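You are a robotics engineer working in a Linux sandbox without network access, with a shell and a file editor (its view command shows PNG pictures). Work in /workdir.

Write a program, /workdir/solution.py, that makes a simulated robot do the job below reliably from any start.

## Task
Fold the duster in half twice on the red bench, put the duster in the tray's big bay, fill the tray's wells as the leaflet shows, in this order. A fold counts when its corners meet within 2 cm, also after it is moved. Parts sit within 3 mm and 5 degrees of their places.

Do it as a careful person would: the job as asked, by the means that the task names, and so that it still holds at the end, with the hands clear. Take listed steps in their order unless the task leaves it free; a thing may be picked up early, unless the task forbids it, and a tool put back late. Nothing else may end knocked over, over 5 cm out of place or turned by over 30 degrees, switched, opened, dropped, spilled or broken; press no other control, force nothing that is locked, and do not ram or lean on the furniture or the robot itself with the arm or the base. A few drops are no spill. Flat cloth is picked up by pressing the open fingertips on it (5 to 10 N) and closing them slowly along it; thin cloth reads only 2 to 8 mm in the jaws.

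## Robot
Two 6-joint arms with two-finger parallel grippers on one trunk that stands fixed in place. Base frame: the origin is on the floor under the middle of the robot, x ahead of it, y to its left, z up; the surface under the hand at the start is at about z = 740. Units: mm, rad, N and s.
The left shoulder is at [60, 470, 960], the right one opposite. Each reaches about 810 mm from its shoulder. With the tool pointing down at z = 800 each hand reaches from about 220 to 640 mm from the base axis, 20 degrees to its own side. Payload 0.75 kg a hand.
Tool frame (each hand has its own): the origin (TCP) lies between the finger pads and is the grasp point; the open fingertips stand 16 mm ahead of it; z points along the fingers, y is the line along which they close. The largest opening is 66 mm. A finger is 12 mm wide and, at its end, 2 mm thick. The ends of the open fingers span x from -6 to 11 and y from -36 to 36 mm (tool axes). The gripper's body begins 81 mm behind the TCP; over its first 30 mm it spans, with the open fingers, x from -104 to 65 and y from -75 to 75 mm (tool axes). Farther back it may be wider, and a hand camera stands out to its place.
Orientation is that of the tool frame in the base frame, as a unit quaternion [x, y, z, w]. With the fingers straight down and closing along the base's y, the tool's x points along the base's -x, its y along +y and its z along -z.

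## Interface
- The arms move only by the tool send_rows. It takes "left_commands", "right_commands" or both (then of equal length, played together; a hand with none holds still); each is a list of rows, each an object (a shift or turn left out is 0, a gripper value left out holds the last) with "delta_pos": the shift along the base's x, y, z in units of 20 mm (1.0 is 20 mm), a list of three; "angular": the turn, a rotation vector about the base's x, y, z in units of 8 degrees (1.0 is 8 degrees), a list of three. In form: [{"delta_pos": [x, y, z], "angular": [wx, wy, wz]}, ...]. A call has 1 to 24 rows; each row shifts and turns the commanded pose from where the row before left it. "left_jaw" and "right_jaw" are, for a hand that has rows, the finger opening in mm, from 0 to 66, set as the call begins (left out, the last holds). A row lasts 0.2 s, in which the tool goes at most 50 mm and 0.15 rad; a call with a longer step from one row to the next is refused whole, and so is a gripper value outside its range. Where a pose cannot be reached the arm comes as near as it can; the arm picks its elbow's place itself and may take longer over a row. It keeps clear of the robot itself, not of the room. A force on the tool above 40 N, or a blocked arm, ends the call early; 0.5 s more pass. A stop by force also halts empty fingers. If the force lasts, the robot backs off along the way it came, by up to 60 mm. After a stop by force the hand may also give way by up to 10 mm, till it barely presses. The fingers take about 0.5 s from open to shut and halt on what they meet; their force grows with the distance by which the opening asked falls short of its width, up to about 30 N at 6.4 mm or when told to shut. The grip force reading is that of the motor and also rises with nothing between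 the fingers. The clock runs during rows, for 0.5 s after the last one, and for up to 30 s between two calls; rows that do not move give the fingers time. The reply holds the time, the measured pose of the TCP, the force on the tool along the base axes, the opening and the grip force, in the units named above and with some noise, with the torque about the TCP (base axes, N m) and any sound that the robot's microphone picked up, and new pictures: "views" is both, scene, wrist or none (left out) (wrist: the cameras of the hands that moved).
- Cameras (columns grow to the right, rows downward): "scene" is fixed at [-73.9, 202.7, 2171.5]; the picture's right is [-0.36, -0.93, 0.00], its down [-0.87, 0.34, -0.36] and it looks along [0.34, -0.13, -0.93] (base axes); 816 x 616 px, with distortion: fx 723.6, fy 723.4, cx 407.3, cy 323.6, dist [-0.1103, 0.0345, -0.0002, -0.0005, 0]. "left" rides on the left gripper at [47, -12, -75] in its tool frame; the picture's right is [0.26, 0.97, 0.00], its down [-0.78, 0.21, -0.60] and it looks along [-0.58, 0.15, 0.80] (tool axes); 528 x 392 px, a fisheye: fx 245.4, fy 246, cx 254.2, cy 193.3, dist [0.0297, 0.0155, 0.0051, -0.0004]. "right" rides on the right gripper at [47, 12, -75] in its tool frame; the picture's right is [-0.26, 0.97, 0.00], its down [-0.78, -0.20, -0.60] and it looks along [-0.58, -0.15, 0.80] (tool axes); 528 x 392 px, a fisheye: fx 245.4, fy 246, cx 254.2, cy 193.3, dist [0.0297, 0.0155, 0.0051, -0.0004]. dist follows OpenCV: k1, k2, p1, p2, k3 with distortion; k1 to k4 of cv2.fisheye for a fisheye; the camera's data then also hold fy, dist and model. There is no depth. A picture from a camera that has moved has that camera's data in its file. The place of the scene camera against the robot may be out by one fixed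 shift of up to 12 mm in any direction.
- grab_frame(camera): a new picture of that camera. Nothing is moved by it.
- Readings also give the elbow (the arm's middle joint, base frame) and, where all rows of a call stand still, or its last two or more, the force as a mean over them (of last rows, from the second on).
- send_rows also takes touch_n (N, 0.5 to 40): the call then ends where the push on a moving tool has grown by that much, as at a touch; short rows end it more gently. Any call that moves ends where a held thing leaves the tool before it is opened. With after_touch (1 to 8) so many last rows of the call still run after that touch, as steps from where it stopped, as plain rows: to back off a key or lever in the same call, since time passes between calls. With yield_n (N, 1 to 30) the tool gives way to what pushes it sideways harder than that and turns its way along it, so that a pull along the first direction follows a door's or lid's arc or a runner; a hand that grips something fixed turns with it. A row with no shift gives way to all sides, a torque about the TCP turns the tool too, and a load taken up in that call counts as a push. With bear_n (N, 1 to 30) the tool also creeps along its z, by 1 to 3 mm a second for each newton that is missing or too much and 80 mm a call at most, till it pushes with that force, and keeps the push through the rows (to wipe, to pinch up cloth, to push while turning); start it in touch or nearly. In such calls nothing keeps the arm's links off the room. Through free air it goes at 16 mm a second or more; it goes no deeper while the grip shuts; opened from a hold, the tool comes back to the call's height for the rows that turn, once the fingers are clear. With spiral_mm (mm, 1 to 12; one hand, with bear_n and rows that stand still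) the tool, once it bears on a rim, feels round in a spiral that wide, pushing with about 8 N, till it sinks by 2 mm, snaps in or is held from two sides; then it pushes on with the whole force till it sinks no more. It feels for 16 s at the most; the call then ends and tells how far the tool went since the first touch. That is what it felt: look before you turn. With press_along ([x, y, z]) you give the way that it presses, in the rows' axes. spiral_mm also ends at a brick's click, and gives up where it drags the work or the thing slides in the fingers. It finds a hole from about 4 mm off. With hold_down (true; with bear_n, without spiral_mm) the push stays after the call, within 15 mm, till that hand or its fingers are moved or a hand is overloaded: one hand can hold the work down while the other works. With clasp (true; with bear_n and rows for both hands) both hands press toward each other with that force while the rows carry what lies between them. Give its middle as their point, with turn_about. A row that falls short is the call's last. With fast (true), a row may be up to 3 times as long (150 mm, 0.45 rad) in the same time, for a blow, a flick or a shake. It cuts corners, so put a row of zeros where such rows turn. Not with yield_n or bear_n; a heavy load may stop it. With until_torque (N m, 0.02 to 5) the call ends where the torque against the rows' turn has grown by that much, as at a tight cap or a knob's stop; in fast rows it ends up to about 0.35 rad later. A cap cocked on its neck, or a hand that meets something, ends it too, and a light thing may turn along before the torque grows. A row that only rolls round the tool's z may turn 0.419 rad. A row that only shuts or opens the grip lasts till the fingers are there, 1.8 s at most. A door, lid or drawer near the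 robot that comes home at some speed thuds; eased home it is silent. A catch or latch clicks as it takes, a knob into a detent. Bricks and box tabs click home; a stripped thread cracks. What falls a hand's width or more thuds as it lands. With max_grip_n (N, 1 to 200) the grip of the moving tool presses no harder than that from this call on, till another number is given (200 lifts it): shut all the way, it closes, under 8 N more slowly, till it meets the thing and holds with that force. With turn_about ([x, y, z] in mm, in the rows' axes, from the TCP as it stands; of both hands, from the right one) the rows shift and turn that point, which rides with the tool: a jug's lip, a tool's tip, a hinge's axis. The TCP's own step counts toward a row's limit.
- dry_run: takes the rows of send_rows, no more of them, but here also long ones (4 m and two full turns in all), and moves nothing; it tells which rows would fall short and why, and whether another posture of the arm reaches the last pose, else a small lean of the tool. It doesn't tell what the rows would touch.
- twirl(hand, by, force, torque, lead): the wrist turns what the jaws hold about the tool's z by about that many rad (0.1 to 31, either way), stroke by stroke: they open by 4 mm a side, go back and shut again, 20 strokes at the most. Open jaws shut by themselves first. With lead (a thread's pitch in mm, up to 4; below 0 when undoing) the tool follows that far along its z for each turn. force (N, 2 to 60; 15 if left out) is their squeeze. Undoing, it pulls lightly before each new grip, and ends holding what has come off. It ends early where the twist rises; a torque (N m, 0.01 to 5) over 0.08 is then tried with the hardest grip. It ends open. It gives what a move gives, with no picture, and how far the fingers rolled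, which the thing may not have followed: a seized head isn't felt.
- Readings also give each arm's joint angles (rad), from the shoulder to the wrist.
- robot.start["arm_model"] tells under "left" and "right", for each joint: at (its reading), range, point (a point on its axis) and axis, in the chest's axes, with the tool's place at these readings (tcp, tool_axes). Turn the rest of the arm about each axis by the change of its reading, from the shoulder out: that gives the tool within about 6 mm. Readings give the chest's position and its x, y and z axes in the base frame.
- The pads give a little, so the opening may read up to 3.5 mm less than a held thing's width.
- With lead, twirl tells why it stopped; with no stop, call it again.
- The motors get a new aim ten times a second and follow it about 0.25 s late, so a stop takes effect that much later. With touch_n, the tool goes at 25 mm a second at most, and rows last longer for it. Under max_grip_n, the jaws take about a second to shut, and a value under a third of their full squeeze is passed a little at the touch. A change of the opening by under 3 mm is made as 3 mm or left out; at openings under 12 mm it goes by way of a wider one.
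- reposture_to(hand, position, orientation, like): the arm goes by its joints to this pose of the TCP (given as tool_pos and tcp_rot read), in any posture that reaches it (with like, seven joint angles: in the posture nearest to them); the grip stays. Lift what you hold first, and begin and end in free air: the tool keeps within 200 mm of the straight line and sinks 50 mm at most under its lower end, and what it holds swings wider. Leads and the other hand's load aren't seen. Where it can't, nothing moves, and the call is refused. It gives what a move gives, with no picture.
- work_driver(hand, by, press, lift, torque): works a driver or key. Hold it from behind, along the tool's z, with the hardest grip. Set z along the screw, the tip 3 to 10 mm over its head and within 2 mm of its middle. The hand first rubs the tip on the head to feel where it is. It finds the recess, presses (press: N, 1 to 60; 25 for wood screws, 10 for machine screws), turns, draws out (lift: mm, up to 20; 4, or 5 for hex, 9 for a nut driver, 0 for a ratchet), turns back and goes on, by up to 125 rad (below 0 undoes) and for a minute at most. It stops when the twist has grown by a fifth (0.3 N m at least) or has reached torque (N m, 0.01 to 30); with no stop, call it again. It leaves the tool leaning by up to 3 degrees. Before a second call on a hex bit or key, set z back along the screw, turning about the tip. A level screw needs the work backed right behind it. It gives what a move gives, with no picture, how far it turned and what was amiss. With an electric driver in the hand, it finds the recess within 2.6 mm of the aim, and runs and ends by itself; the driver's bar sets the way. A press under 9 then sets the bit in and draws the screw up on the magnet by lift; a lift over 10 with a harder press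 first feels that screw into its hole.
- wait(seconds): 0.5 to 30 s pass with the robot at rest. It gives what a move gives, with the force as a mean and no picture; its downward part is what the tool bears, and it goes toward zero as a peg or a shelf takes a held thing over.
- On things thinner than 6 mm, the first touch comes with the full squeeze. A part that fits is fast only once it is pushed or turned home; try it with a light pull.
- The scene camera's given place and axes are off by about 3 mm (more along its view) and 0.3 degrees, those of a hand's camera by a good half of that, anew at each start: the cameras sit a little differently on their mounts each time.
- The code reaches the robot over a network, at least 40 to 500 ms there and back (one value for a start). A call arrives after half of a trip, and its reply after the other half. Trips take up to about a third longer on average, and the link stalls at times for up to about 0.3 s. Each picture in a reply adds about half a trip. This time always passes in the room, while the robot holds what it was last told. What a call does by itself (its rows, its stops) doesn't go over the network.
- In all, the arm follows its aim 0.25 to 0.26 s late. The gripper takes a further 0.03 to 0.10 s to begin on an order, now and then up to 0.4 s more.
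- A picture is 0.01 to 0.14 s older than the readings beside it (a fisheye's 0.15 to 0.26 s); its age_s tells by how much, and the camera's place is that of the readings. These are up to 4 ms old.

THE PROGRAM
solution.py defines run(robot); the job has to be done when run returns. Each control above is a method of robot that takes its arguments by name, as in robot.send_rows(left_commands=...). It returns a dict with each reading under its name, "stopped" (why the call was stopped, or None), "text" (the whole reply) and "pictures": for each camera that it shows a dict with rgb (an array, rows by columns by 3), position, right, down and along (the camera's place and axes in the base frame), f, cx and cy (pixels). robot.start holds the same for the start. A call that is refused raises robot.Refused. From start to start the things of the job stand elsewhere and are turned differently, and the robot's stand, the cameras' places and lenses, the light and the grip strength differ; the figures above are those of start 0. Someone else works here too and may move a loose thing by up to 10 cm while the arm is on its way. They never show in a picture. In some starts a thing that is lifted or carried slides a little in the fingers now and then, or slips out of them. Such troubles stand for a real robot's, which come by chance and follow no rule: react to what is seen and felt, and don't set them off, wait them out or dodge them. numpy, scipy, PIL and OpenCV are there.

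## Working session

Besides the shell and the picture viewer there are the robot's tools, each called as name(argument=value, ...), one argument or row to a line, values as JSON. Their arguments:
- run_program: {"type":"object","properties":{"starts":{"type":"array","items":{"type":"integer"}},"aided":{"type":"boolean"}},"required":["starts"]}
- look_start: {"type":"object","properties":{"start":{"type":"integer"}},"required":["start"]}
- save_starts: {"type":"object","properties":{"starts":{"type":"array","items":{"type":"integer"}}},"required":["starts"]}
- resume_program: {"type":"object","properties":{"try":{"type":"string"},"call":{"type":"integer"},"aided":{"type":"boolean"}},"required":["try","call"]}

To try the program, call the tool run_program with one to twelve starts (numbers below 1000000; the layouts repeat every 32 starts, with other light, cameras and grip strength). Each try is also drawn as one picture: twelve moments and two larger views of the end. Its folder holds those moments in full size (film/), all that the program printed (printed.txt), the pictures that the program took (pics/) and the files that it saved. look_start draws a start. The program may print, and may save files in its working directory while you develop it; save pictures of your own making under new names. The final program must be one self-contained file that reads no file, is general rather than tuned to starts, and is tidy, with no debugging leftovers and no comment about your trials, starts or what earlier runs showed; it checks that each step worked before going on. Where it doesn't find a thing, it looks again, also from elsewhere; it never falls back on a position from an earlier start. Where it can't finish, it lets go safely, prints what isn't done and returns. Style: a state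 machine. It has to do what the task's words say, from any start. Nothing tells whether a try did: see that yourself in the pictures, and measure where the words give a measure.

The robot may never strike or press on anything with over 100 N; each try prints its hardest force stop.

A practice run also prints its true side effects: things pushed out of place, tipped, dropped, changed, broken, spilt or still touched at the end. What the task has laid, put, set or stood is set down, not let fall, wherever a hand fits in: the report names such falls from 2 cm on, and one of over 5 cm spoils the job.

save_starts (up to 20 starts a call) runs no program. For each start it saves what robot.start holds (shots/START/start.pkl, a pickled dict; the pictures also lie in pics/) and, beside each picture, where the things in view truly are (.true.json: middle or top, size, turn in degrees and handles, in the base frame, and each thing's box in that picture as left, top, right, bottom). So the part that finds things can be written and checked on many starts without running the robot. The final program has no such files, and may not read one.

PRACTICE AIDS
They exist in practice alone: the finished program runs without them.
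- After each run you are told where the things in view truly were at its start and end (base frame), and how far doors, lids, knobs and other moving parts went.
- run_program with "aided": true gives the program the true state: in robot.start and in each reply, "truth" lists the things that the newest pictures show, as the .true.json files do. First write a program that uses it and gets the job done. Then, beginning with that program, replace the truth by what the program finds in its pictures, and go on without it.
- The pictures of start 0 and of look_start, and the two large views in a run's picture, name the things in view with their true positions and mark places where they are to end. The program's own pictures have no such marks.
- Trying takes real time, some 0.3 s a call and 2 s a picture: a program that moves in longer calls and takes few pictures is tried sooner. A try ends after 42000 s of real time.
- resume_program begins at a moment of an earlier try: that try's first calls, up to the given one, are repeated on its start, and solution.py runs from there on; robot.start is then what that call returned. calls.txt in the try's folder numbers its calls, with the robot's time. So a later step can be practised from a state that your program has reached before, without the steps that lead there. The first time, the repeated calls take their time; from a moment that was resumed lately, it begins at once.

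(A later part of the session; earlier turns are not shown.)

```bash
cd /workdir/dev; cat src/40_cloth.py src/43_pinch.py
```

```text
# ---------------------------------------------------------------- seeing the duster

DUSTER = 314.0
CLOTH_Z = BENCH_Z + 2
CLOTH_GRID = Grid((170, 860), (-560, 400), 1.5)


def largest_patch(mask):
    count, labels, stats, _ = cv2.connectedComponentsWithStats(mask.astype(np.uint8))
    return labels == 1 + np.argmax(stats[1:, cv2.CC_STAT_AREA]) if count > 1 else mask > 0


def cloth_pixels(view, site):
    """Where a picture shows the duster, and where the bare bench.

    Its sheen is as pale as the tray's wood, so pale pixels count only off the tray.
    """
    rgb = cv2.GaussianBlur(balanced(view), (0, 0), 0.8)
    red, yellow = hues(rgb)
    tint = (red > 0.02) & (red < 0.32) & (rgb[..., 0] > 32)
    sure = cv2.morphologyEx(np.uint8(tint & (yellow > 0.58)), cv2.MORPH_OPEN, disc(1))
    pale = np.uint8(tint & (yellow > 0.26) & (rgb[..., 0] > 90))
    blot_out(pale, view, to_world(site.tray, box_corners(
        *((-side / 2 - 4, side / 2 + 4) for side in TRAY_SIZE), (BENCH_Z, TRAY_RIM_Z + 3))))
    cloth = (cv2.dilate(sure, disc(1)) > 0) & (yellow > 0.45) | (cv2.erode(pale, disc(1)) > 0)
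    return np.uint8(cloth), np.uint8(is_bench(rgb) & ~cloth)


@dataclass
class Corner:
    point: np.ndarray
    angle: float
    sides: np.ndarray       # the two directions in which the outline leaves it
    index: int

    @property
    def inward(self):
        return unit(self.sides.sum(0))


class Outline:
    """The duster's outline on the bench, carved out of several views."""

    def __init__(self, views, site, z=CLOTH_Z):
        points = CLOTH_GRID.points(z)
        seen, cloth, bench = np.zeros((3,) + points.shape[:2])
        for view in views:
            layers = np.dstack([view.clear, *cloth_pixels(view, site)]) * view.clear[..., None]
            layers = view.sample(layers.astype(np.float32), points) > 0.5
            seen, cloth, bench = seen + layers[..., 0], cloth + layers[..., 1], bench + layers[..., 2]
        self.bare = (bench > 0).astype(np.uint8)
        mask = ((2 * cloth >= np.maximum(seen, 1)) & (bench == 0)
                & (outside_by(to_local(site.tray, points), *WELL_BAY) > 0)).astype(np.uint8)
        self.mask = ndimage.binary_fill_holes(
            largest_patch(cv2.morphologyEx(mask, cv2.MORPH_CLOSE, disc(2)))).astype(np.uint8)
        self.area = self.mask.sum() * CLOTH_GRID.step ** 2
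        if self.area < 1000:
            raise Trouble("the duster is not in view")
        cells = cv2.findContours(self.mask, cv2.RETR_EXTERNAL, cv2.CHAIN_APPROX_NONE)[0][0][:, 0]
        loop = ndimage.gaussian_filter1d(CLOTH_GRID.place(cells), 1.0, axis=0, mode="wrap")
        run = np.r_[0, np.cumsum(norm(np.diff(loop, axis=0)))]
        marks = np.arange(run[-1])
        self.points = np.c_[np.interp(marks, run, loop[:, 0]), np.interp(marks, run, loop[:, 1]),
                            np.full(len(marks), z)]
        self.middle = points[self.mask > 0].mean(0)

    def covers(self, points):
        return sample(self.mask, CLOTH_GRID.cell(np.atleast_2d(points)), cv2.INTER_NEAREST) > 0

    def stretch(self, start, end):
        return self.points[np.arange(start, end) % len(self.points)]

    def corners(self, widest=135 * DEG):
        """The convex corners, with their sides fitted as straight lines."""
        ahead, behind = (unit(np.roll(self.points, k, 0) - self.points) for k in (-18, 18))
        angles = np.arccos(np.clip((ahead * behind).sum(1), -1, 1))
        angles[~self.covers(self.points + unit(ahead + behind) * 6)] = np.pi
        found = []
        for i in np.flatnonzero((angles == ndimage.minimum_filter1d(angles, 31, mode="wrap"))
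                                & (angles < widest)):
            runs = self.stretch(i + 5, i + 32), self.stretch(i - 31, i - 4)[::-1]
            sides = unit([run[14:].mean(0) - run[:13].mean(0) for run in runs])
            angle = np.arccos(np.clip(sides[0] @ sides[1], -1, 1))
            found.append(Corner(self.points[i] - unit(sides.sum(0)) * 2.5, angle, sides, i))
        return found

    def is_free(self, corner):
        """Whether the bare bench shows round a corner, so that no shadow of the robot cuts it."""
        around = corner.point + 10 * np.array([-corner.inward, *-corner.sides])
        return self.shows_bench(around).sum() >= 2

    def corner_near(self, point, inward, within):
        """The free corner that faces this way and lies nearest to a point, or None."""
        corners = [corner for corner in self.corners() if self.is_free(corner)
                   and corner.inward @ inward > 0.6 and norm((corner.point - point)[:2]) < within]
        return min(corners, key=lambda corner: norm(corner.point - point), default=None)

    def crossing(self, point, inward, within):
        """Where a line through a point enters the outline from the bare bench, or None."""
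        line = point + np.arange(-within, within, 0.5)[:, None] * inward
        inside = sample(self.mask.astype(np.float32), CLOTH_GRID.cell(line)) > 0.5
        entries = line[1:][inside[1:] & ~inside[:-1]]
        return next((entry for entry in entries if self.shows_bench(entry - inward * 6)[0]), None)

    def shows_bench(self, points):
        return sample(self.bare, CLOTH_GRID.cell(np.atleast_2d(points)), cv2.INTER_NEAREST) > 0

    def box(self):
        """The short and the long side of the smallest rectangle round it."""
        return sorted(cv2.minAreaRect(np.float32(self.points[:, :2]))[1])

    def meeting(self, point, ways):
        """Where the two sides that leave a point these ways would meet if their corner were
        not turned over."""
        normals, levels = [], []
        for way in ways:
            marks = point + np.arange(25, 80, 3)[:, None] * unit(way)
            run = self.points[norm(self.points - marks[:, None]).argmin(1), :2]
            dx, dy, x, y = cv2.fitLine(np.float32(run), cv2.DIST_HUBER, 0, 0.01, 0.01)[:, 0]
            normals.append((dy, -dx))
            levels.append(dy * x - dx * y)
        return at_height(np.linalg.lstsq(normals, levels, rcond=None)[0], point[2])

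    def frame(self):
        """The meetings of its four sides: near left, near right, far right and far left."""
        box = np.c_[cv2.boxPoints(cv2.minAreaRect(np.float32(self.points[:, :2]))), [self.middle[2]] * 4]
        box = box[np.argsort([heading(corner - box.mean(0)) for corner in box])]
        box = np.roll(box, -np.argmin(unit(np.roll(box, -1, 0) - box)[:, 1]), 0)
        return np.array([self.meeting(box[i], box[[i - 1, i - 3]] - box[i]) for i in range(4)])


def is_spread(outline):
    """Whether it lies open, with a side toward the robot."""
    frame = outline.frame()
    sides = np.roll(frame, -1, 0) - frame
    short = 45 if outline.area > 0.88 * DUSTER ** 2 else 20
    return (outline.area > 0.62 * DUSTER ** 2 and -short < norm(sides[0]) - DUSTER < 10
            and abs(unit(sides[0])[0]) < 0.4 and abs(unit(sides[[1, 3]]) @ unit(sides[0])).max() < 0.25)


def is_folded(outline, times):
    """Whether its outline is that of a duster folded in half so many times."""
    excess = outline.box() - DUSTER / np.array([2, times])
    return outline.area > 0.88 * DUSTER ** 2 / 2 ** times and -12 < excess.min() and excess.max() < 28


def see_duster(rig, site, target=None, z=CLOTH_Z):
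    """Look at the duster with both hands, then from above with the arms out of the way."""
    target = np.array([site.front + 190, site.lane, z]) if target is None else target
    travel(rig, {arm: arm.gazing((min(target[0], 430), site.lane + arm.side * 210, 1080), target,
                                 below=14 * DEG) for arm in rig.arms},
           jaws=dict.fromkeys(rig.arms, OPEN))
    views = [rig.look(arm) for arm in rig.arms]
    travel(rig, {arm: arm.rest for arm in rig.arms})
    outline = Outline(views + [rig.overview()], site, z)
    dbg("see", outline.area / DUSTER ** 2, np.array(outline.box()), [(*k.point[:2].astype(int).tolist(), round(k.angle / DEG)) for k in outline.corners()])
    dbg("   frame", outline.frame()[:, :2].round().tolist())
    keep("outline", outline)
    return outline


class CloseLook:
    """A corner of the laid out duster, whose sides leave it about these ways, as the hand over it
    sees it: its tip, and how much of a square corner is missing there."""

    def __init__(self, view, site, guess, ways):
        self.outline, inward = Outline([view], site), unit(ways.sum(0))
        points = self.outline.points[norm(self.outline.points - guess) < 65]
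        if len(points) < 20:
            raise Trouble("the duster's corner is not where it should be")
        depth = points @ inward - (points @ inward).min()
        self.view, self.ways = view, ways
        self.point = points[depth < 2].mean(0) - inward * 2
        self.blunt = np.ptp(points[depth < 7] @ np.cross(inward, UP)) / 2 - 7
        dbg("   near corner", self.point, self.point - guess, self.blunt)

    def side(self):
        """The way that its first side runs, if enough of that shows."""
        marks = [self.outline.crossing(self.point + self.ways[0] * far, self.ways[1], 25) for far in range(15, 140, 10)]
        marks = np.array([mark for mark in marks if mark is not None])
        return unit(marks[-3:].mean(0) - marks[:3].mean(0)) if len(marks) > 6 else self.ways[0]


def see_near_corners(rig, site, outline):
    frame = outline.frame()
    guesses = {rig.left: (frame[0], unit(frame[[3, 1]] - frame[0])),
               rig.right: (frame[1], unit(frame[[2, 0]] - frame[1]))}
    poses = {arm: arm.eased(point + ways.sum(0) * 18 + UP * 75, heading(ways.sum(0)), tip=TIP)
             for arm, (point, ways) in guesses.items()}
    if not all(poses.values()) or min(room(pose, OPEN, site.blocks()) for pose in poses.values()) < 5:
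        raise Trouble("the hands can't get over the duster's corners")
    travel(rig, poses, jaws=dict.fromkeys(poses, OPEN))
    return {arm: CloseLook(rig.look(arm), site, *guess) for arm, guess in guesses.items()}


def are_sharp(corners, within=9.0):
    return max(corner.blunt for corner in corners.values()) < within


def is_flat_hem(corners, short):
    """Whether two corners are sharp and the hem between them is at most this much too short."""
    left, right = (corner.point for corner in corners.values())
    return are_sharp(corners) and -short < norm(left - right) - DUSTER < 14


def edge_axes(corners):
    """The middle of the edge between two corners (left, right), and the directions along it to the
    left and across it."""
    left, right = (corner.point for corner in corners.values())
    return (left + right) / 2, unit(left - right), np.cross(unit(left - right), UP)


def edge_strength(image):
    """The response to long, sharp steps of brightness; soft shading gives none."""
    y, x = np.mgrid[-14:15, -14:15]
    responses = []
    for angle in np.arange(0, 180, 15) * DEG:
        u, v = x * np.cos(angle) + y * np.sin(angle), y * np.cos(angle) - x * np.sin(angle)
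        narrow, wide = (u * np.exp(-(u / width) ** 2 / 2 - (v / 5.5) ** 2 / 2) for width in (1.6, 4))
        responses.append(abs(cv2.filter2D(image, -1, narrow / (u * narrow).sum() - wide / (u * wide).sum())))
    return np.max(responses, 0)


class TopPly:
    """The top of the folded duster, as a close look at one of its corners shows it."""

    STEP = 0.5

    def __init__(self, view, site, point, ways):
        marks = np.arange(-20, 180, self.STEP)
        points = point + marks[:, None, None] * ways[0] + marks[:, None] * ways[1]
        self.cloth = largest_patch(view.sample(cloth_pixels(view, site)[0] & view.clear, points))
        self.shade = view.sample(np.log(balanced(view)[..., :2].mean(-1) + 5), points, cv2.INTER_CUBIC)

    def miss(self):
        """How far its tip seems to lie from the outermost one."""
        cloth, edges, radius = self.cloth, edge_strength(self.shade), 16
        near, beyond = np.s_[:110, :110], np.s_[110:220, 110:220]
        if not (cloth[near].any() and cloth[beyond].any()):
            return np.inf
        calm = np.uint8(cloth & (edges < 3.6 * min(np.median(edges[beyond][cloth[beyond]]), 0.0045)))
        top = ndimage.binary_fill_holes(largest_patch(cv2.morphologyEx(calm[:220, :220], cv2.MORPH_OPEN, disc(2))))
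        cells = np.argwhere(largest_patch(cv2.erode(np.uint8(top), disc(radius)))) - radius
        return norm(cells - np.argwhere(cloth[near]).min(0)).min(initial=np.inf) * self.STEP - 6

    def ruffle(self):
        """The strength of the boldest edge that runs across its middle, as where a ply is turned back."""
        edges = edge_strength(cv2.resize(self.shade, None, fx=0.5, fy=0.5, interpolation=cv2.INTER_AREA))
        return edges[cv2.erode(np.uint8(self.cloth[::2, ::2]), disc(30)) > 0].max(initial=0)


def open_corner_miss(rig, site, outline, bluntest):
    """How far apart the twice folded duster's four corners seem to lie, by a close look from outside,
    which lets a raised tip count too; infinite if the corner is blunt or the top is ruffled."""
    arm, frame = rig.left, outline.frame()
    ways = unit(frame[[3, 1]] - frame[0])
    pose = arm.eased(frame[0] + ways.sum(0) * 6 + UP * 34, heading(ways.sum(0)), tip=TIP)
    if abs(heading(ways[0])) > 33 * DEG or not pose or room(pose, OPEN, site.blocks()) < 5:
        return np.inf
    travel(rig, {arm: pose}, jaws={arm: OPEN})
    view = rig.look(arm)
    keep("peek", frame, TC(), "X", 0)
    travel(rig, {arm: arm.rest})
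    top, blunt = TopPly(view, site, frame[0], ways), CloseLook(view, site, frame[0], ways).blunt
    dbg("   miss", top.miss(), top.ruffle() * 1000, blunt)
    return top.miss() if blunt < bluntest and top.ruffle() < 0.02 else np.inf
# ---------------------------------------------------------------- holding the duster

CORNER_GAP, EDGE_GAP = 44.0, 34.0       # openings that gather a corner and an edge
HEM_GAP, HEM_BITE = 30.0, 29.0          # the opening at a hem, and how much of it is over the cloth
SCOOP_GAP, SCOOP_BITE = 42.0, 32.0      # the same for two plies
STOW_BITE = 28.0
CORNER_DEPTH = 0.45     # how far inside a corner the fingertips meet, as a share of the opening
EMPTY_GAP = 0.6         # shut jaws read less with nothing between them
LOOSE_GAP = 5.5         # two plies that read more let the inner one slide out
PRESS_N = 8.5           # as read, with the joints' friction
HANDS_APART = 18.0


def tip_of(arm):
    return arm.p + arm.axes[:, 2] * TIP


def press(rig, poses):
    """Press fingertips on the bench in these poses (arm -> pose), keeping the jaws level."""
    def aim(arm, force):
        q = arm.as_read(*poses[arm])[2]
        p, axes = arm.offset(*poses[arm], q, -arm.give(q, HAND_LENGTH + TIP) * force)
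        return p, turn(along(yaw_of(axes)) * rolls[arm]) @ axes

    forces, rolls = dict.fromkeys(poses, 7.0), dict.fromkeys(poses, 0.0)
    for _ in range(5):
        rig.move({arm: [aim(arm, force)] for arm, force in forces.items()}, speed=50, free=False, rest=2)
        dbg("   press", [(a.name[0], round(a.force[2]), round(a.axes[2, 1] / DEG, 1), round(tip_of(a)[2], 1)) for a in forces])
        askew = {arm: arm.axes[2, 1] - poses[arm][1][2, 1] for arm in forces}
        forces = {arm: force + 3 * (arm.force[2] < PRESS_N) for arm, force in forces.items()
                  if arm.force[2] < PRESS_N or abs(askew[arm]) > 0.45 * DEG}
        for arm in forces:
            rolls[arm] -= 0.8 * askew[arm]
        if not forces:
            return


def pinch_poses(arm, site, point, ridge, gap, price=lambda yaw, pitch: 0.0):
    """(cost, pose) of the poses whose open fingertips both touch the bench at a point, the best
    first: upright, and shutting across the heading ridge."""
    found, point = [], at_height(point, BENCH_Z + 1)
    point[2] += site.floor(point) - BENCH_Z
    for yaw, pitch in itertools.product(ridge + np.arange(0, 360, 12) * DEG,
                                        np.arange(-28, 50, 7) * DEG):
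        cost = 2 * wrap(yaw - ridge, np.pi) ** 2 + 0.5 * abs(pitch) + price(yaw, pitch)
        pose = pitched(point, yaw, pitch, TIP)
        if cost < 6 and room(pose, gap, site.blocks()) > 5 and arm.reaches(*pose):
            found.append((cost + 8 * max(0, 0.12 - arm.slack(*pose)), pose))
    return sorted(found, key=lambda choice: choice[0])


def holds_cloth(arm):
    return EMPTY_GAP <= arm.gap < 12


def check_holding(arms):
    for arm in arms:
        if not holds_cloth(arm):
            raise Trouble(f"the {arm.name} hand does not hold the duster")


def hover(rig, site, poses):
    """Bring open hands over their poses; gives the duster's outline as each of them sees it."""
    above = {arm: aloft(arm, shifted(pose, UP * 12 - pose[1][:, 2] * 38), 0) for arm, pose in poses.items()}
    if len(poses) == 2 and norm(poses[rig.left][0] - poses[rig.right][0]) < 200:
        travel(rig, {rig.right: above[rig.right]})
    travel(rig, above, jaws=dict.fromkeys(poses, OPEN))
    outlines = {arm: Outline([rig.look(arm)], site, site.floor(p) + CLOTH_Z - BENCH_Z)
                for arm, (p, _) in poses.items()}
    for arm, (p, axes) in poses.items():
        if not outlines[arm].covers(p + axes[:, 2] * TIP + BALL * 14).any():
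            raise Trouble("the duster is not where it was")
    return outlines


def pinch(rig, poses, gap, rise=20.0):
    """Press the fingertips on the cloth, shut them along it and raise it a little."""
    rig.move({arm: [shifted(pose, UP * 18)] for arm, pose in poses.items()},
             jaws=dict.fromkeys(poses, gap))
    press(rig, poses)
    dbg("   pressed", [(a.name[0], round(yaw_of(a.axes) / DEG), round(norm(tilt_of(a.axes)) / DEG), a.p - p[0], a.force.round(), rig.look(a) and "") for a, p in poses.items()])
    rig.grip(dict.fromkeys(poses, 0), rows=6, max_grip_n=40)
    rig.move({arm: [shifted(pose, UP * rise)] for arm, pose in poses.items()}, speed=60)
    dbg("   pinched", [arm.gap for arm in poses], [tip_of(arm) for arm in poses])


def corner_poses(arm, site, corner):
    """The pinch_poses at a corner, with a price on those whose camera faces off the duster."""
    return pinch_poses(arm, site, corner.point + corner.inward * CORNER_GAP * CORNER_DEPTH,
                       heading(corner.inward), CORNER_GAP,
                       lambda yaw, pitch: 1.5 * (along(yaw) @ corner.inward < 0.2))


def pinch_corner(rig, site, arm, corner, pose):
    """Pinch a corner where a close look from over this pose shows it; gives it as seen."""
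    seen = hover(rig, site, {arm: pose})[arm].corner_near(corner.point, corner.inward, 30) or corner
    dbg("   close look", arm.name, seen.point - corner.point, round(seen.angle / DEG))
    pinch(rig, {arm: shifted(pose, at_height(seen.point - corner.point, 0))}, CORNER_GAP)
    return seen


@dataclass
class Edge:
    """A place on the duster's outline."""
    point: np.ndarray
    inward: np.ndarray

    def poses(self, arm, site, inset, gap, price):
        return pinch_poses(arm, site, self.point + self.inward * inset, heading(self.inward), gap, price)


def facing(direction, weight, best_pitch=0.0):
    """A price on the poses whose camera faces otherwise."""
    return lambda yaw, pitch: weight * abs(wrap(yaw - heading(direction))) + abs(pitch - best_pitch)


def best_pair(choices, gap=OPEN):
    """The cost and the poses of the best two choices (arm -> pinch_poses) that leave each other room."""
    pairs = itertools.product(*(own[:30] for own in choices.values()))
    for pair in sorted(pairs, key=lambda pair: sum(cost ** 2 for cost, _ in pair)):
        poses = {arm: pose for arm, (_, pose) in zip(choices, pair)}
        if apart(poses, gap) > 10:
            return sum(cost for cost, _ in pair), poses
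    return np.inf, None


def plan_edges(site, edges, inset, weight):
    """The best_pair for pinching two edges (arm -> Edge) that face each other."""
    return best_pair({arm: edge.poses(arm, site, inset, EDGE_GAP, facing(edge.inward, weight))
                      for arm, edge in edges.items()})


def find_edges(rig, site, edges, poses):
    """The poses, shifted as far as a close look shows their edges to be off."""
    if not poses:
        raise Trouble("the hands can't get at the duster's edges")
    found = {}
    for arm, outline in hover(rig, site, poses).items():
        seen = outline.crossing(edges[arm].point, edges[arm].inward, 25)
        if seen is None:
            raise Trouble("the duster's edge is not where it should be")
        dbg("   edge", arm.name, seen - edges[arm].point)
        found[arm] = shifted(poses[arm], seen - edges[arm].point)
    return found


def release(rig, arms):
    rig.grip(dict.fromkeys(arms, 22), rows=4)
    rig.move({arm: [aloft(arm, shifted(arm.aim, UP * 25 - arm.aim[1][:, 2] * 35), 0)] for arm in arms},
             speed=80, rest=2)


def scoop(rig, poses, inward):
    """Take all plies at an edge: one finger pins them while the other pushes them up against it."""
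    poses = {arm: (p + UP, turn(leaning(heading(inward), 2.5 * DEG)) @ axes) for arm, (p, axes) in poses.items()}
    rig.move({arm: [shifted(pose, UP * 18)] for arm, pose in poses.items()}, jaws=dict.fromkeys(poses, SCOOP_GAP))
    press(rig, poses)
    dbg("   scoop", [(a.name[0], round(yaw_of(a.axes) / DEG), round(norm(tilt_of(a.axes)) / DEG), a.p - p[0], a.force.round(), rig.look(a) and "") for a, p in poses.items()])
    for gap, lead in zip(np.linspace(SCOOP_GAP, 0, 4)[1:], (4, 0, 0)):
        rig.move({arm: [shifted(arm.aim, inward * (SCOOP_GAP / 6 + lead))] for arm in poses},
                 jaws=dict.fromkeys(poses, gap), free=False, max_grip_n=40)
    rig.grip(dict.fromkeys(poses, 0), rows=4)
    for _ in range(8):
        loose = [arm for arm in poses if arm.gap > LOOSE_GAP]
        dbg("   squeeze", [arm.gap for arm in poses])
        if not loose:
            break
        rig.grip(dict.fromkeys(loose, 14))
        rig.grip(dict.fromkeys(loose, 0), rows=4, max_grip_n=200)
    rig.move({arm: [shifted(pose, inward * SCOOP_GAP / 2 + UP * 20)] for arm, pose in poses.items()}, speed=60)
    dbg("   scooped", [arm.gap for arm in poses], [tip_of(arm) for arm in poses])


class Hold:
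    """Both hands holding the duster along a line.

    The span is that line's length, and the yaws are the hands' headings when it runs along y.
    """

    def __init__(self, rig, site, span=None, yaws=None):
        self.rig, self.site = rig, site
        self.span = span or norm(self.line()) + 3
        self.yaws = yaws or {arm: yaw_of(arm.axes) - self.swing() for arm in rig.arms}
        self.last = {arm: arm.aim for arm in rig.arms}

    def line(self):
        return tip_of(self.rig.left) - tip_of(self.rig.right)

    def middle(self):
        return tip_of(self.rig.right) + self.line() / 2

    def swing(self):
        return wrap(heading(self.line()) - np.pi / 2)

    def at(self, x, y, height, swing=0.0, slack=0.0):
        """The next poses, with the line's middle this high over the bench."""
        half = along(swing + np.pi / 2) * (self.span - slack) / 2
        self.last = pair_poses({arm: np.array([x, y, BENCH_Z + height]) + half * arm.side for arm in self.yaws},
                               {arm: yaw + swing for arm, yaw in self.yaws.items()},
                               self.last, self.site.blocks() if height < 80 else self.site.fixtures())
        return self.last

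    def go(self, *steps, speed=100.0, rest=1):
        done = self.rig.move({arm: [step[arm] for step in steps] for arm in self.rig.arms},
                             speed, rest=rest)
        dbg("   go", [(a.gap, tip_of(a).round(), round(yaw_of(a.axes)/DEG), round(norm(tilt_of(a.axes))/DEG)) for a in self.rig.arms])
        check_holding(self.rig.arms)
        if not done:
            raise Trouble(f"the duster could not be moved: {self.rig.halt}")

    def lift(self, length, x, y):
        """Raise the line till this length hangs from it, turning it to run along y."""
        start, swing = self.middle() - UP * BENCH_Z, self.swing()
        end = np.array([x, y, length + 30])
        slack = max(self.span - norm(self.line()), 0)
        stages = [(0.35, 0.35, 0), (0.8, 0.75, 0)] + [
            (1, 1, turned) for turned in np.linspace(0, 1, 2 + int(abs(swing) / 0.35))[1:]]
        self.go(*(self.at(*(start + (end - start) * [share, share, rise]), swing * (1 - turned),
                          slack * (1 - turned)) for share, rise, turned in stages), speed=120)

    def draw_on(self, length, y, *route):
        """Let this length hang in front of the bench, then draw it on over the edge, which
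        smooths it, by a route of (x, height)."""
        before = self.site.front - 24
        self.go(self.at(before, y, length + 30), rest=3)
        self.go(*(self.at(x, y, height) for x, height in ((before, 75 + length / 2), *route)), speed=80)


def put_down_duster(rig, site, y):
    """Lay the duster on the bench at this y, however the hands have it."""
    holding = [arm for arm in rig.arms if holds_cloth(arm)]
    for arm in rig.arms:
        if arm not in holding and norm(arm.p - arm.rest[0]) > 30:
            rig.grip({arm: arm.gap + 14})
            rig.move({arm: [aloft(arm, shifted(arm.aim, -arm.aim[1][:, 2] * 20))]}, speed=90)
            travel(rig, {arm: arm.rest}, jaws={arm: OPEN})
    if not holding:
        return
    if max(tip_of(arm)[2] for arm in holding) > BENCH_Z + 60:
        x, spread = max(site.front, 270), 110 * (len(holding) - 1)
        rig.move({arm: [arm.eased(np.array([x + ahead, y + arm.side * spread, BENCH_Z + height]),
                                  -arm.side * np.pi / 4, most=80 * DEG, tip=TIP) or arm.aim
                        for ahead, height in ((70, 380), (100, 200), (250, 25))] for arm in holding},
                 speed=110)
    rig.grip(dict.fromkeys(holding, 30), rows=4)
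    travel(rig, {arm: arm.rest for arm in holding})
```

```bash
cd /workdir/dev; cat src/60_job.py; cat exp37.py; cat build.sh; cat ed.py
```

```text
# ---------------------------------------------------------------- keeping track

def look_round(rig, site, turned):
    """Views of the whole bench; turned asks for other viewpoints than the usual ones."""
    views = []
    for x, y, yaw in ((360, 200, -25), (480, 300, 0), (330, 470, 10)):
        poses = {arm: arm.eased(np.array([x + 40 * turned, arm.side * y, 980.0 - 40 * turned]),
                                arm.side * (yaw - 50 * turned) * DEG) for arm in rig.arms}
        travel(rig, poses, jaws=dict.fromkeys(poses, OPEN))
        views += [rig.look(arm) for arm in rig.arms]
    travel(rig, {arm: arm.rest for arm in rig.arms})
    return views + [rig.overview()]


def view_wells(rig, site, y):
    """A view of the wells from this y of the tray, by which the tray's place is measured anew.
    If the tray is not there, it is searched for."""
    pose = rig.right.gazing(site.on_tray(-170, y, 900), site.on_tray(-110, 0), below=8 * DEG)
    if pose:
        travel(rig, {rig.right: pose}, jaws={rig.right: OPEN})
    view = rig.look(rig.right)
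    try:
        measure_tray(site, view, [])
    except Trouble:
        place = find_tray(look_round(rig, site, turned=False))
        site.tray = site.tray if place is None else place
        raise
    return view


def bench_spots(site, ys):
    return Grid((site.front + 55, 760), ys, 20).points(BENCH_Z).reshape(-1, 3)


def in_the_way(site, outline, point, margin=0.0):
    """Whether a part that stands here could be swept by the duster or the hands that hold it."""
    x, y = point[:2] - margin
    return (x < site.hem + 345 and y < site.lane + 260
            or x < site.hem + 200 and y < site.strip_y + DUSTER / 2 + 80
            or norm((outline.points - point)[:, :2]).min() < 80 + margin)


def side_spots(site, outline, part):
    """Places to the left of the duster's way for a part; those that are packed last go farthest."""
    wish = part.foot[0], 340 if part.shape.round else 470
    return sorted((spot for spot in bench_spots(site, (100, site.bench[1] + 605))
                   if not in_the_way(site, outline, spot, 15) and 250 < norm(spot[:2] - LEFT_SHOULDER) < 660),
                  key=lambda spot: norm(spot[:2] - wish))


def middle_spots(rig, site):
    """Places where the right hand can take a part upright, the best for both hands first."""
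    return sorted((spot for spot in bench_spots(site, (-240, 60)) if rig.right.slack(spot + UP * 55, DOWN) > 0.08),
                  key=lambda spot: norm(spot[:2] - [370, -20]))


def free_hands(rig, site):
    """Set down whatever the hands hold, and draw them back."""
    for arm in rig.arms:
        if arm.held and arm.gap > 10:
            try:
                stand_part(rig, site, arm, sorted(bench_spots(site, (-200, 500)), key=lambda spot: norm(spot - arm.p)))
            except Trouble:
                if arm.held:
                    rig.move({arm: [(at_height(arm.p, BENCH_Z + 25), arm.axes)]}, speed=25, touch_n=12)
                    let_go(rig, arm, arm.held.carried(arm.aim), 14)
        arm.held = None
    put_down_duster(rig, site, site.lane / 2)


# ---------------------------------------------------------------- the state machine

class Job:
    """Each state is a method that does one step, checks it and names the next state."""

    # state: how often it may be tried (for each part), and the state that follows a Trouble
    STATES = {
        "survey": (2, "survey"),
        "find_parts": (10, "find_parts"),
        "read_duster": (200, "read_duster"),
        "uncover": (2, "read_duster"),
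        "clear_lane": (5, "find_parts"),
        "shake_out": (40, "read_duster"),
        "spread": (110, "read_duster"),
        "ready_hem": (70, "read_duster"),
        "fold_once": (45, "read_duster"),
        "check_strip": (45, "read_duster"),
        "fold_again": (30, "read_duster"),
        "smooth": (30, "check_packet"),
        "check_packet": (40, "read_duster"),
        "stow": (8, "check_bay"),
        "check_bay": (8, "read_duster"),
        "next_part": (30, "next_part"),
        "hand_over": (8, "find_parts"),
        "seat": (6, "check_wells"),
        "check_wells": (8, "check_wells"),
    }

    def __init__(self, robot):
        self.rig = Rig(robot)
        self.site = None
        self.views = []
        self.outline = None
        self.corners = None     # of its near side
        self.name = None        # the part in hand
        self.setbacks = 0       # since the duster was last shaken out or folded
        self.shakes = 0         # since it was last folded
        self.balks = 0          # folds tried since it was last spread
        self.stowed = False
        self.tries = collections.Counter()

    def tried(self, state):
        return self.tries[state, self.name]

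    def slack(self):
        """How much of the margin that the checks of the folds keep is given up as the tries run out."""
        return max(self.tried("shake_out") + self.tried("fold_once") - 32, 0) / 5

    def urgency(self, part):
        """The order in which parts are cleared away: those that have given trouble come last."""
        return self.tries["clear_lane", part.name], part.shape.round, -part.foot[1]

    def closed_corner(self):
        """The corner of the twice folded duster in which its creases meet."""
        frame = self.outline.frame()
        return Edge(max(self.outline.corners(), key=lambda corner: corner.point @ [1, -1, 0]).point,
                    unit(frame[0] - frame[2]))

    def may_cover_parts(self):
        gaps = [norm((self.outline.points - part.middle)[:, :2]).min() for part in self.site.parts.values()]
        return len(gaps) < len(WELLS) or min(gaps) < 28

    def survey(self):
        self.site, self.views = survey(self.rig)
        return "find_parts"

    def find_parts(self):
        site = self.site
        wanted = [name for name in WELLS if name not in site.filled]
        for turned in (False, True):
            views, self.views = self.views or look_round(self.rig, site, turned), []
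            for name in wanted:
                last = site.parts.pop(name, None)
                part = find_part(name, views, site, near=last and last.middle)
                if part:
                    site.parts[name] = part
            wanted = [name for name in wanted if name not in site.parts]
            if not wanted:
                break
        self.name = None
        return "next_part" if self.stowed else "read_duster"

    def read_duster(self):
        self.outline = see_duster(self.rig, self.site)
        return self.duster_step()

    def duster_step(self):
        site, self.name = self.site, None
        if self.may_cover_parts() and self.tried("uncover") < 2:
            return "uncover"
        self.name = next((part.name for part in sorted(site.parts.values(), key=self.urgency)
                          if in_the_way(site, self.outline, part.middle)
                          and plan_grasp(self.rig.left, site, part, to_seat=False)), None)
        if self.name:
            return "clear_lane"
        if self.setbacks > (7 if self.outline.area > 0.75 * DUSTER ** 2 else 3):
            return "shake_out"
        return "ready_hem" if is_spread(self.outline) and self.balks < 2 else "spread"

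    def uncover(self):
        """Lift the duster off what lies under it and lay it beside the tray."""
        arm = pinch_heap(self.rig, self.site, self.outline, self.tried("uncover") - 1)
        self.rig.move({arm: [aloft(arm, arm.aim, BENCH_Z + 240)]}, speed=80)
        put_down_duster(self.rig, self.site, self.site.tray[1] + 230)
        return "find_parts"

    def clear_lane(self):
        rig, site = self.rig, self.site
        take_part(rig, site, rig.left, self.name, to_seat=False)
        stand_part(rig, site, rig.left, side_spots(site, self.outline, site.parts[self.name]))
        state = self.duster_step()
        return state if state == "clear_lane" else "read_duster"

    def spread(self):
        self.setbacks, self.balks = self.setbacks + 1, 0
        hold = take_side(self.rig, self.site, self.outline, self.tried("spread") - 1)
        if not hold:
            return "shake_out"
        lay_flat(hold)
        return "read_duster"

    def shake_out(self):
        self.setbacks, self.balks, self.shakes = 0, 0, self.shakes + 1
        lay_flat(shake_out(self.rig, self.site, self.outline, self.shakes - 1))
        return "read_duster"

    def ready_hem(self):
        """See that the near hem lies flat, stroking its ends if it doesn't."""
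        rig, site = self.rig, self.site
        self.setbacks, self.balks = self.setbacks + 1, self.balks + 1
        self.corners = see_near_corners(rig, site, self.outline)
        if not is_flat_hem(self.corners, 12):
            keep("rec", "I0", dict(b=np.array([c.blunt for c in self.corners.values()])))
            _, way, ahead = edge_axes(self.corners)
            for arm, corner in self.corners.items():
                smooth(rig, site, corner.point + ahead * 24, way * arm.side)
            self.outline = see_duster(rig, site)
            self.corners = see_near_corners(rig, site, self.outline)
            keep("rec", "I1", dict(b=np.array([c.blunt for c in self.corners.values()])))
        return "fold_once" if is_flat_hem(self.corners, 22) else "spread"

    def fold_once(self):
        fold_once(self.rig, self.site, self.corners)
        self.setbacks = self.shakes = 0
        return "check_strip"

    def check_strip(self):
        self.outline = see_duster(self.rig, self.site)
        if not is_folded(self.outline, 1):
            return self.duster_step()
        self.corners = see_near_corners(self.rig, self.site, self.outline)
        miss = max(TopPly(look.view, self.site, look.point, look.ways).miss() for look in self.corners.values())
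        keep("rec", "S", dict(miss=min(miss, 99)))
        return "fold_again" if are_sharp(self.corners, 12) and miss < 22 + self.slack() else "spread"

    def fold_again(self):
        fold_again(self.rig, self.site, self.corners)
        return "smooth"

    def smooth(self):
        self.outline = see_duster(self.rig, self.site)
        if not is_folded(self.outline, 2):
            return self.duster_step()
        frame = self.outline.frame()
        way = unit(frame[0] - frame[1] + frame[3] - frame[2])
        for ahead in WIPE_LINES:
            smooth(self.rig, self.site, frame[0] + np.cross(way, UP) * ahead, way)
            keep("rec", "W%d" % (ahead < 50), dict(x=self.rig.look(self.rig.left) and 0))
        return "check_packet"

    def check_packet(self):
        """Plies that fall short show at the open corner; those that overshoot lengthen the packet."""
        self.outline = see_duster(self.rig, self.site)
        if not is_folded(self.outline, 2):
            return self.duster_step()
        slack = self.slack()
        neat = (max(self.outline.box()) < DUSTER / 2 + 9.5 + slack / 2
                and open_corner_miss(self.rig, self.site, self.outline, 5 + slack / 2) < 16 + slack)
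        return "stow" if neat else "shake_out"

    def stow(self):
        rig, site = self.rig, self.site
        view_wells(rig, site, 150)
        stow(rig, site, self.closed_corner())
        return "check_bay"

    def check_bay(self):
        site = self.site
        self.outline = see_duster(self.rig, site, site.on_tray(*BIG_BAY[:2]), TRAY_FLOOR_Z + 6)
        beyond = outside_by(to_local(site.tray, self.outline.points), *BIG_BAY).max()
        dbg("bay", beyond)
        if site.floor(self.outline.middle) == BENCH_Z:
            return "check_packet"
        self.stowed = beyond < 8 and is_folded(self.outline, 2)
        return "next_part" if self.stowed else "shake_out"

    def next_part(self):
        site = self.site
        self.name = next((name for name in WELLS if name not in site.filled), None)
        if self.name is None:
            return "check_wells"
        if self.name not in site.parts:
            return "find_parts"
        part = site.parts[self.name]
        ready = part.lean < 10 * DEG and plan_grasp(self.rig.right, site, part, to_seat=True)
        return "seat" if ready else "hand_over"

    def hand_over(self):
        """Stand the part where the right hand, which alone reaches the wells, can take it upright."""
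        rig, site = self.rig, self.site
        part = site.parts[self.name]
        arms = sorted(rig.arms, key=lambda arm: -arm.side * part.middle[1])
        arm = next((arm for arm in arms if plan_grasp(arm, site, part, to_seat=False)), arms[0])
        travel(rig, {rig.other(arm): rig.other(arm).rest})
        take_part(rig, site, arm, self.name, to_seat=False)
        stand_part(rig, site, arm, middle_spots(rig, site))
        return "next_part"

    def seat(self):
        rig, site = self.rig, self.site
        travel(rig, {rig.left: rig.left.rest})
        take_part(rig, site, rig.right, self.name, to_seat=True)
        seat_part(rig, site, rig.right)
        view = rig.look(rig.right)
        measure_tray(site, view, [])
        return "next_part" if sits_in_well(site, self.name, [view]) else "check_wells"

    def check_wells(self):
        site = self.site
        views = [view_wells(self.rig, site, y) for y in (150, -110)]
        site.filled = [name for name in WELLS if sits_in_well(site, name, views)]
        return "done" if len(site.filled) == len(WELLS) else "find_parts"

    def undone(self):
        filled = self.site.filled if self.site else []
        return (([] if self.stowed else ["the duster is not folded and in the big bay"])
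                + [f"the {name} is not in its well" for name in WELLS if name not in filled])

    def make_safe(self):
        try:
            if self.site:
                free_hands(self.rig, self.site)
        except (Trouble, self.rig.robot.Refused) as trouble:
            print(f"freeing the hands: {trouble}")

    def work(self):
        state = "survey"
        while state != "done":
            limit, fallback = self.STATES[state]
            self.tries[state, self.name] += 1
            if self.tried(state) > limit:
                break
            keep("state", state, self.name)
            try:
                state = getattr(self, state)()
            except (Trouble, self.rig.robot.Refused) as trouble:
                print(f"{state}: {trouble}")
                self.setbacks += 1
                self.make_safe()
                state = fallback
        self.make_safe()
        print("Not done: " + "; ".join(self.undone()) if self.undone() else "The kit is packed.")


def run(robot):
    Job(robot).work()

class Job3(Job):
    STATES={k:(100,v[1]) for k,v in Job.STATES.items()}
    def smooth(s):
        rec('F2',p=1)
        return Job.smooth(s)
    def fold_once(s):
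        global STAGGER,HEM_SHORT
        STAGGER,HEM_SHORT=RNG.uniform(-4,2),RNG.uniform(17,24);rec('par',v=np.array([STAGGER,HEM_SHORT]))
        return Job.fold_once(s)
    def over(s): return s.rig.robot.tt>1250
    def slack(s): return 0
    def check_packet(s):
        s.outline=o=see_duster(s.rig,s.site)
        if not is_folded(o,2): return s.duster_step()
        m=open_corner_miss(s.rig,s.site,o);F=o.frame()
        rec('X',F=F,box=np.array(o.box()),miss=min(m,99))
        if max(o.box())<178 and (heading(F[2]-F[0])<-55*DEG or RNG.random()<.2): return 'stow'
        return 'done' if s.over() else 'shake_out'
    def check_bay(s):
        r=Job.check_bay(s);s.stowed=False;rec('near',box=np.array(s.outline.box()))
        return 'done' if s.over() else 'shake_out'
    def shake_out(s): return 'done' if s.rig.robot.tt>1400 else Job.shake_out(s)
    def read_duster(s): return 'done' if s.rig.robot.tt>1600 else Job.read_duster(s)
def run(robot):
    global RNG
    RNG=np.random.default_rng(int(abs(robot.start['left_tool_pos'][0])*1000+robot.start['right_tool_pos'][2]*10))
    Job3(robot).work()
#!/bin/bash
# build.sh [experiment.py]  -> dev build ; build.sh final -> clean build
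cd /workdir/dev
python3 - "$@" <<'P'
import sys,glob,re
src='\n\n'.join(open(f).read().rstrip('\n')+'\n' for f in sorted(glob.glob('src/*.py')))
open('sol.py','w').write(src+'\ndef dbg(*a):\n    if VERBOSE: print(*a)\nVERBOSE=False\ndef keep(*a): pass\n')
if sys.argv[1:]==['final']:
    src=''.join(l for l in src.splitlines(True) if not re.match(r'\s*(dbg|keep)\(',l))
    open('../solution.py','w').write(src)
elif sys.argv[1:]:
    open('../solution.py','w').write(src+open('devtail.py').read()+''.join(open(f).read() for f in sys.argv[1:])+'\nrun=_wrap(run)\n')
P
def _p(f): return f if '.' in f else f'/workdir/dev/src/{f}.py'
def sub(f,*pairs):
    f=_p(f);s=open(f).read()
    for a,b in zip(pairs[::2],pairs[1::2]):
        assert a in s,(f,a);s=s.replace(a,b)
    open(f,'w').write(s)
def cut(f,a,b,new):
    f=_p(f);s=open(f).read();i=s.index(a);j=s.index(b,i) if b else len(s)
    open(f,'w').write(s[:i]+new+s[j:])
```

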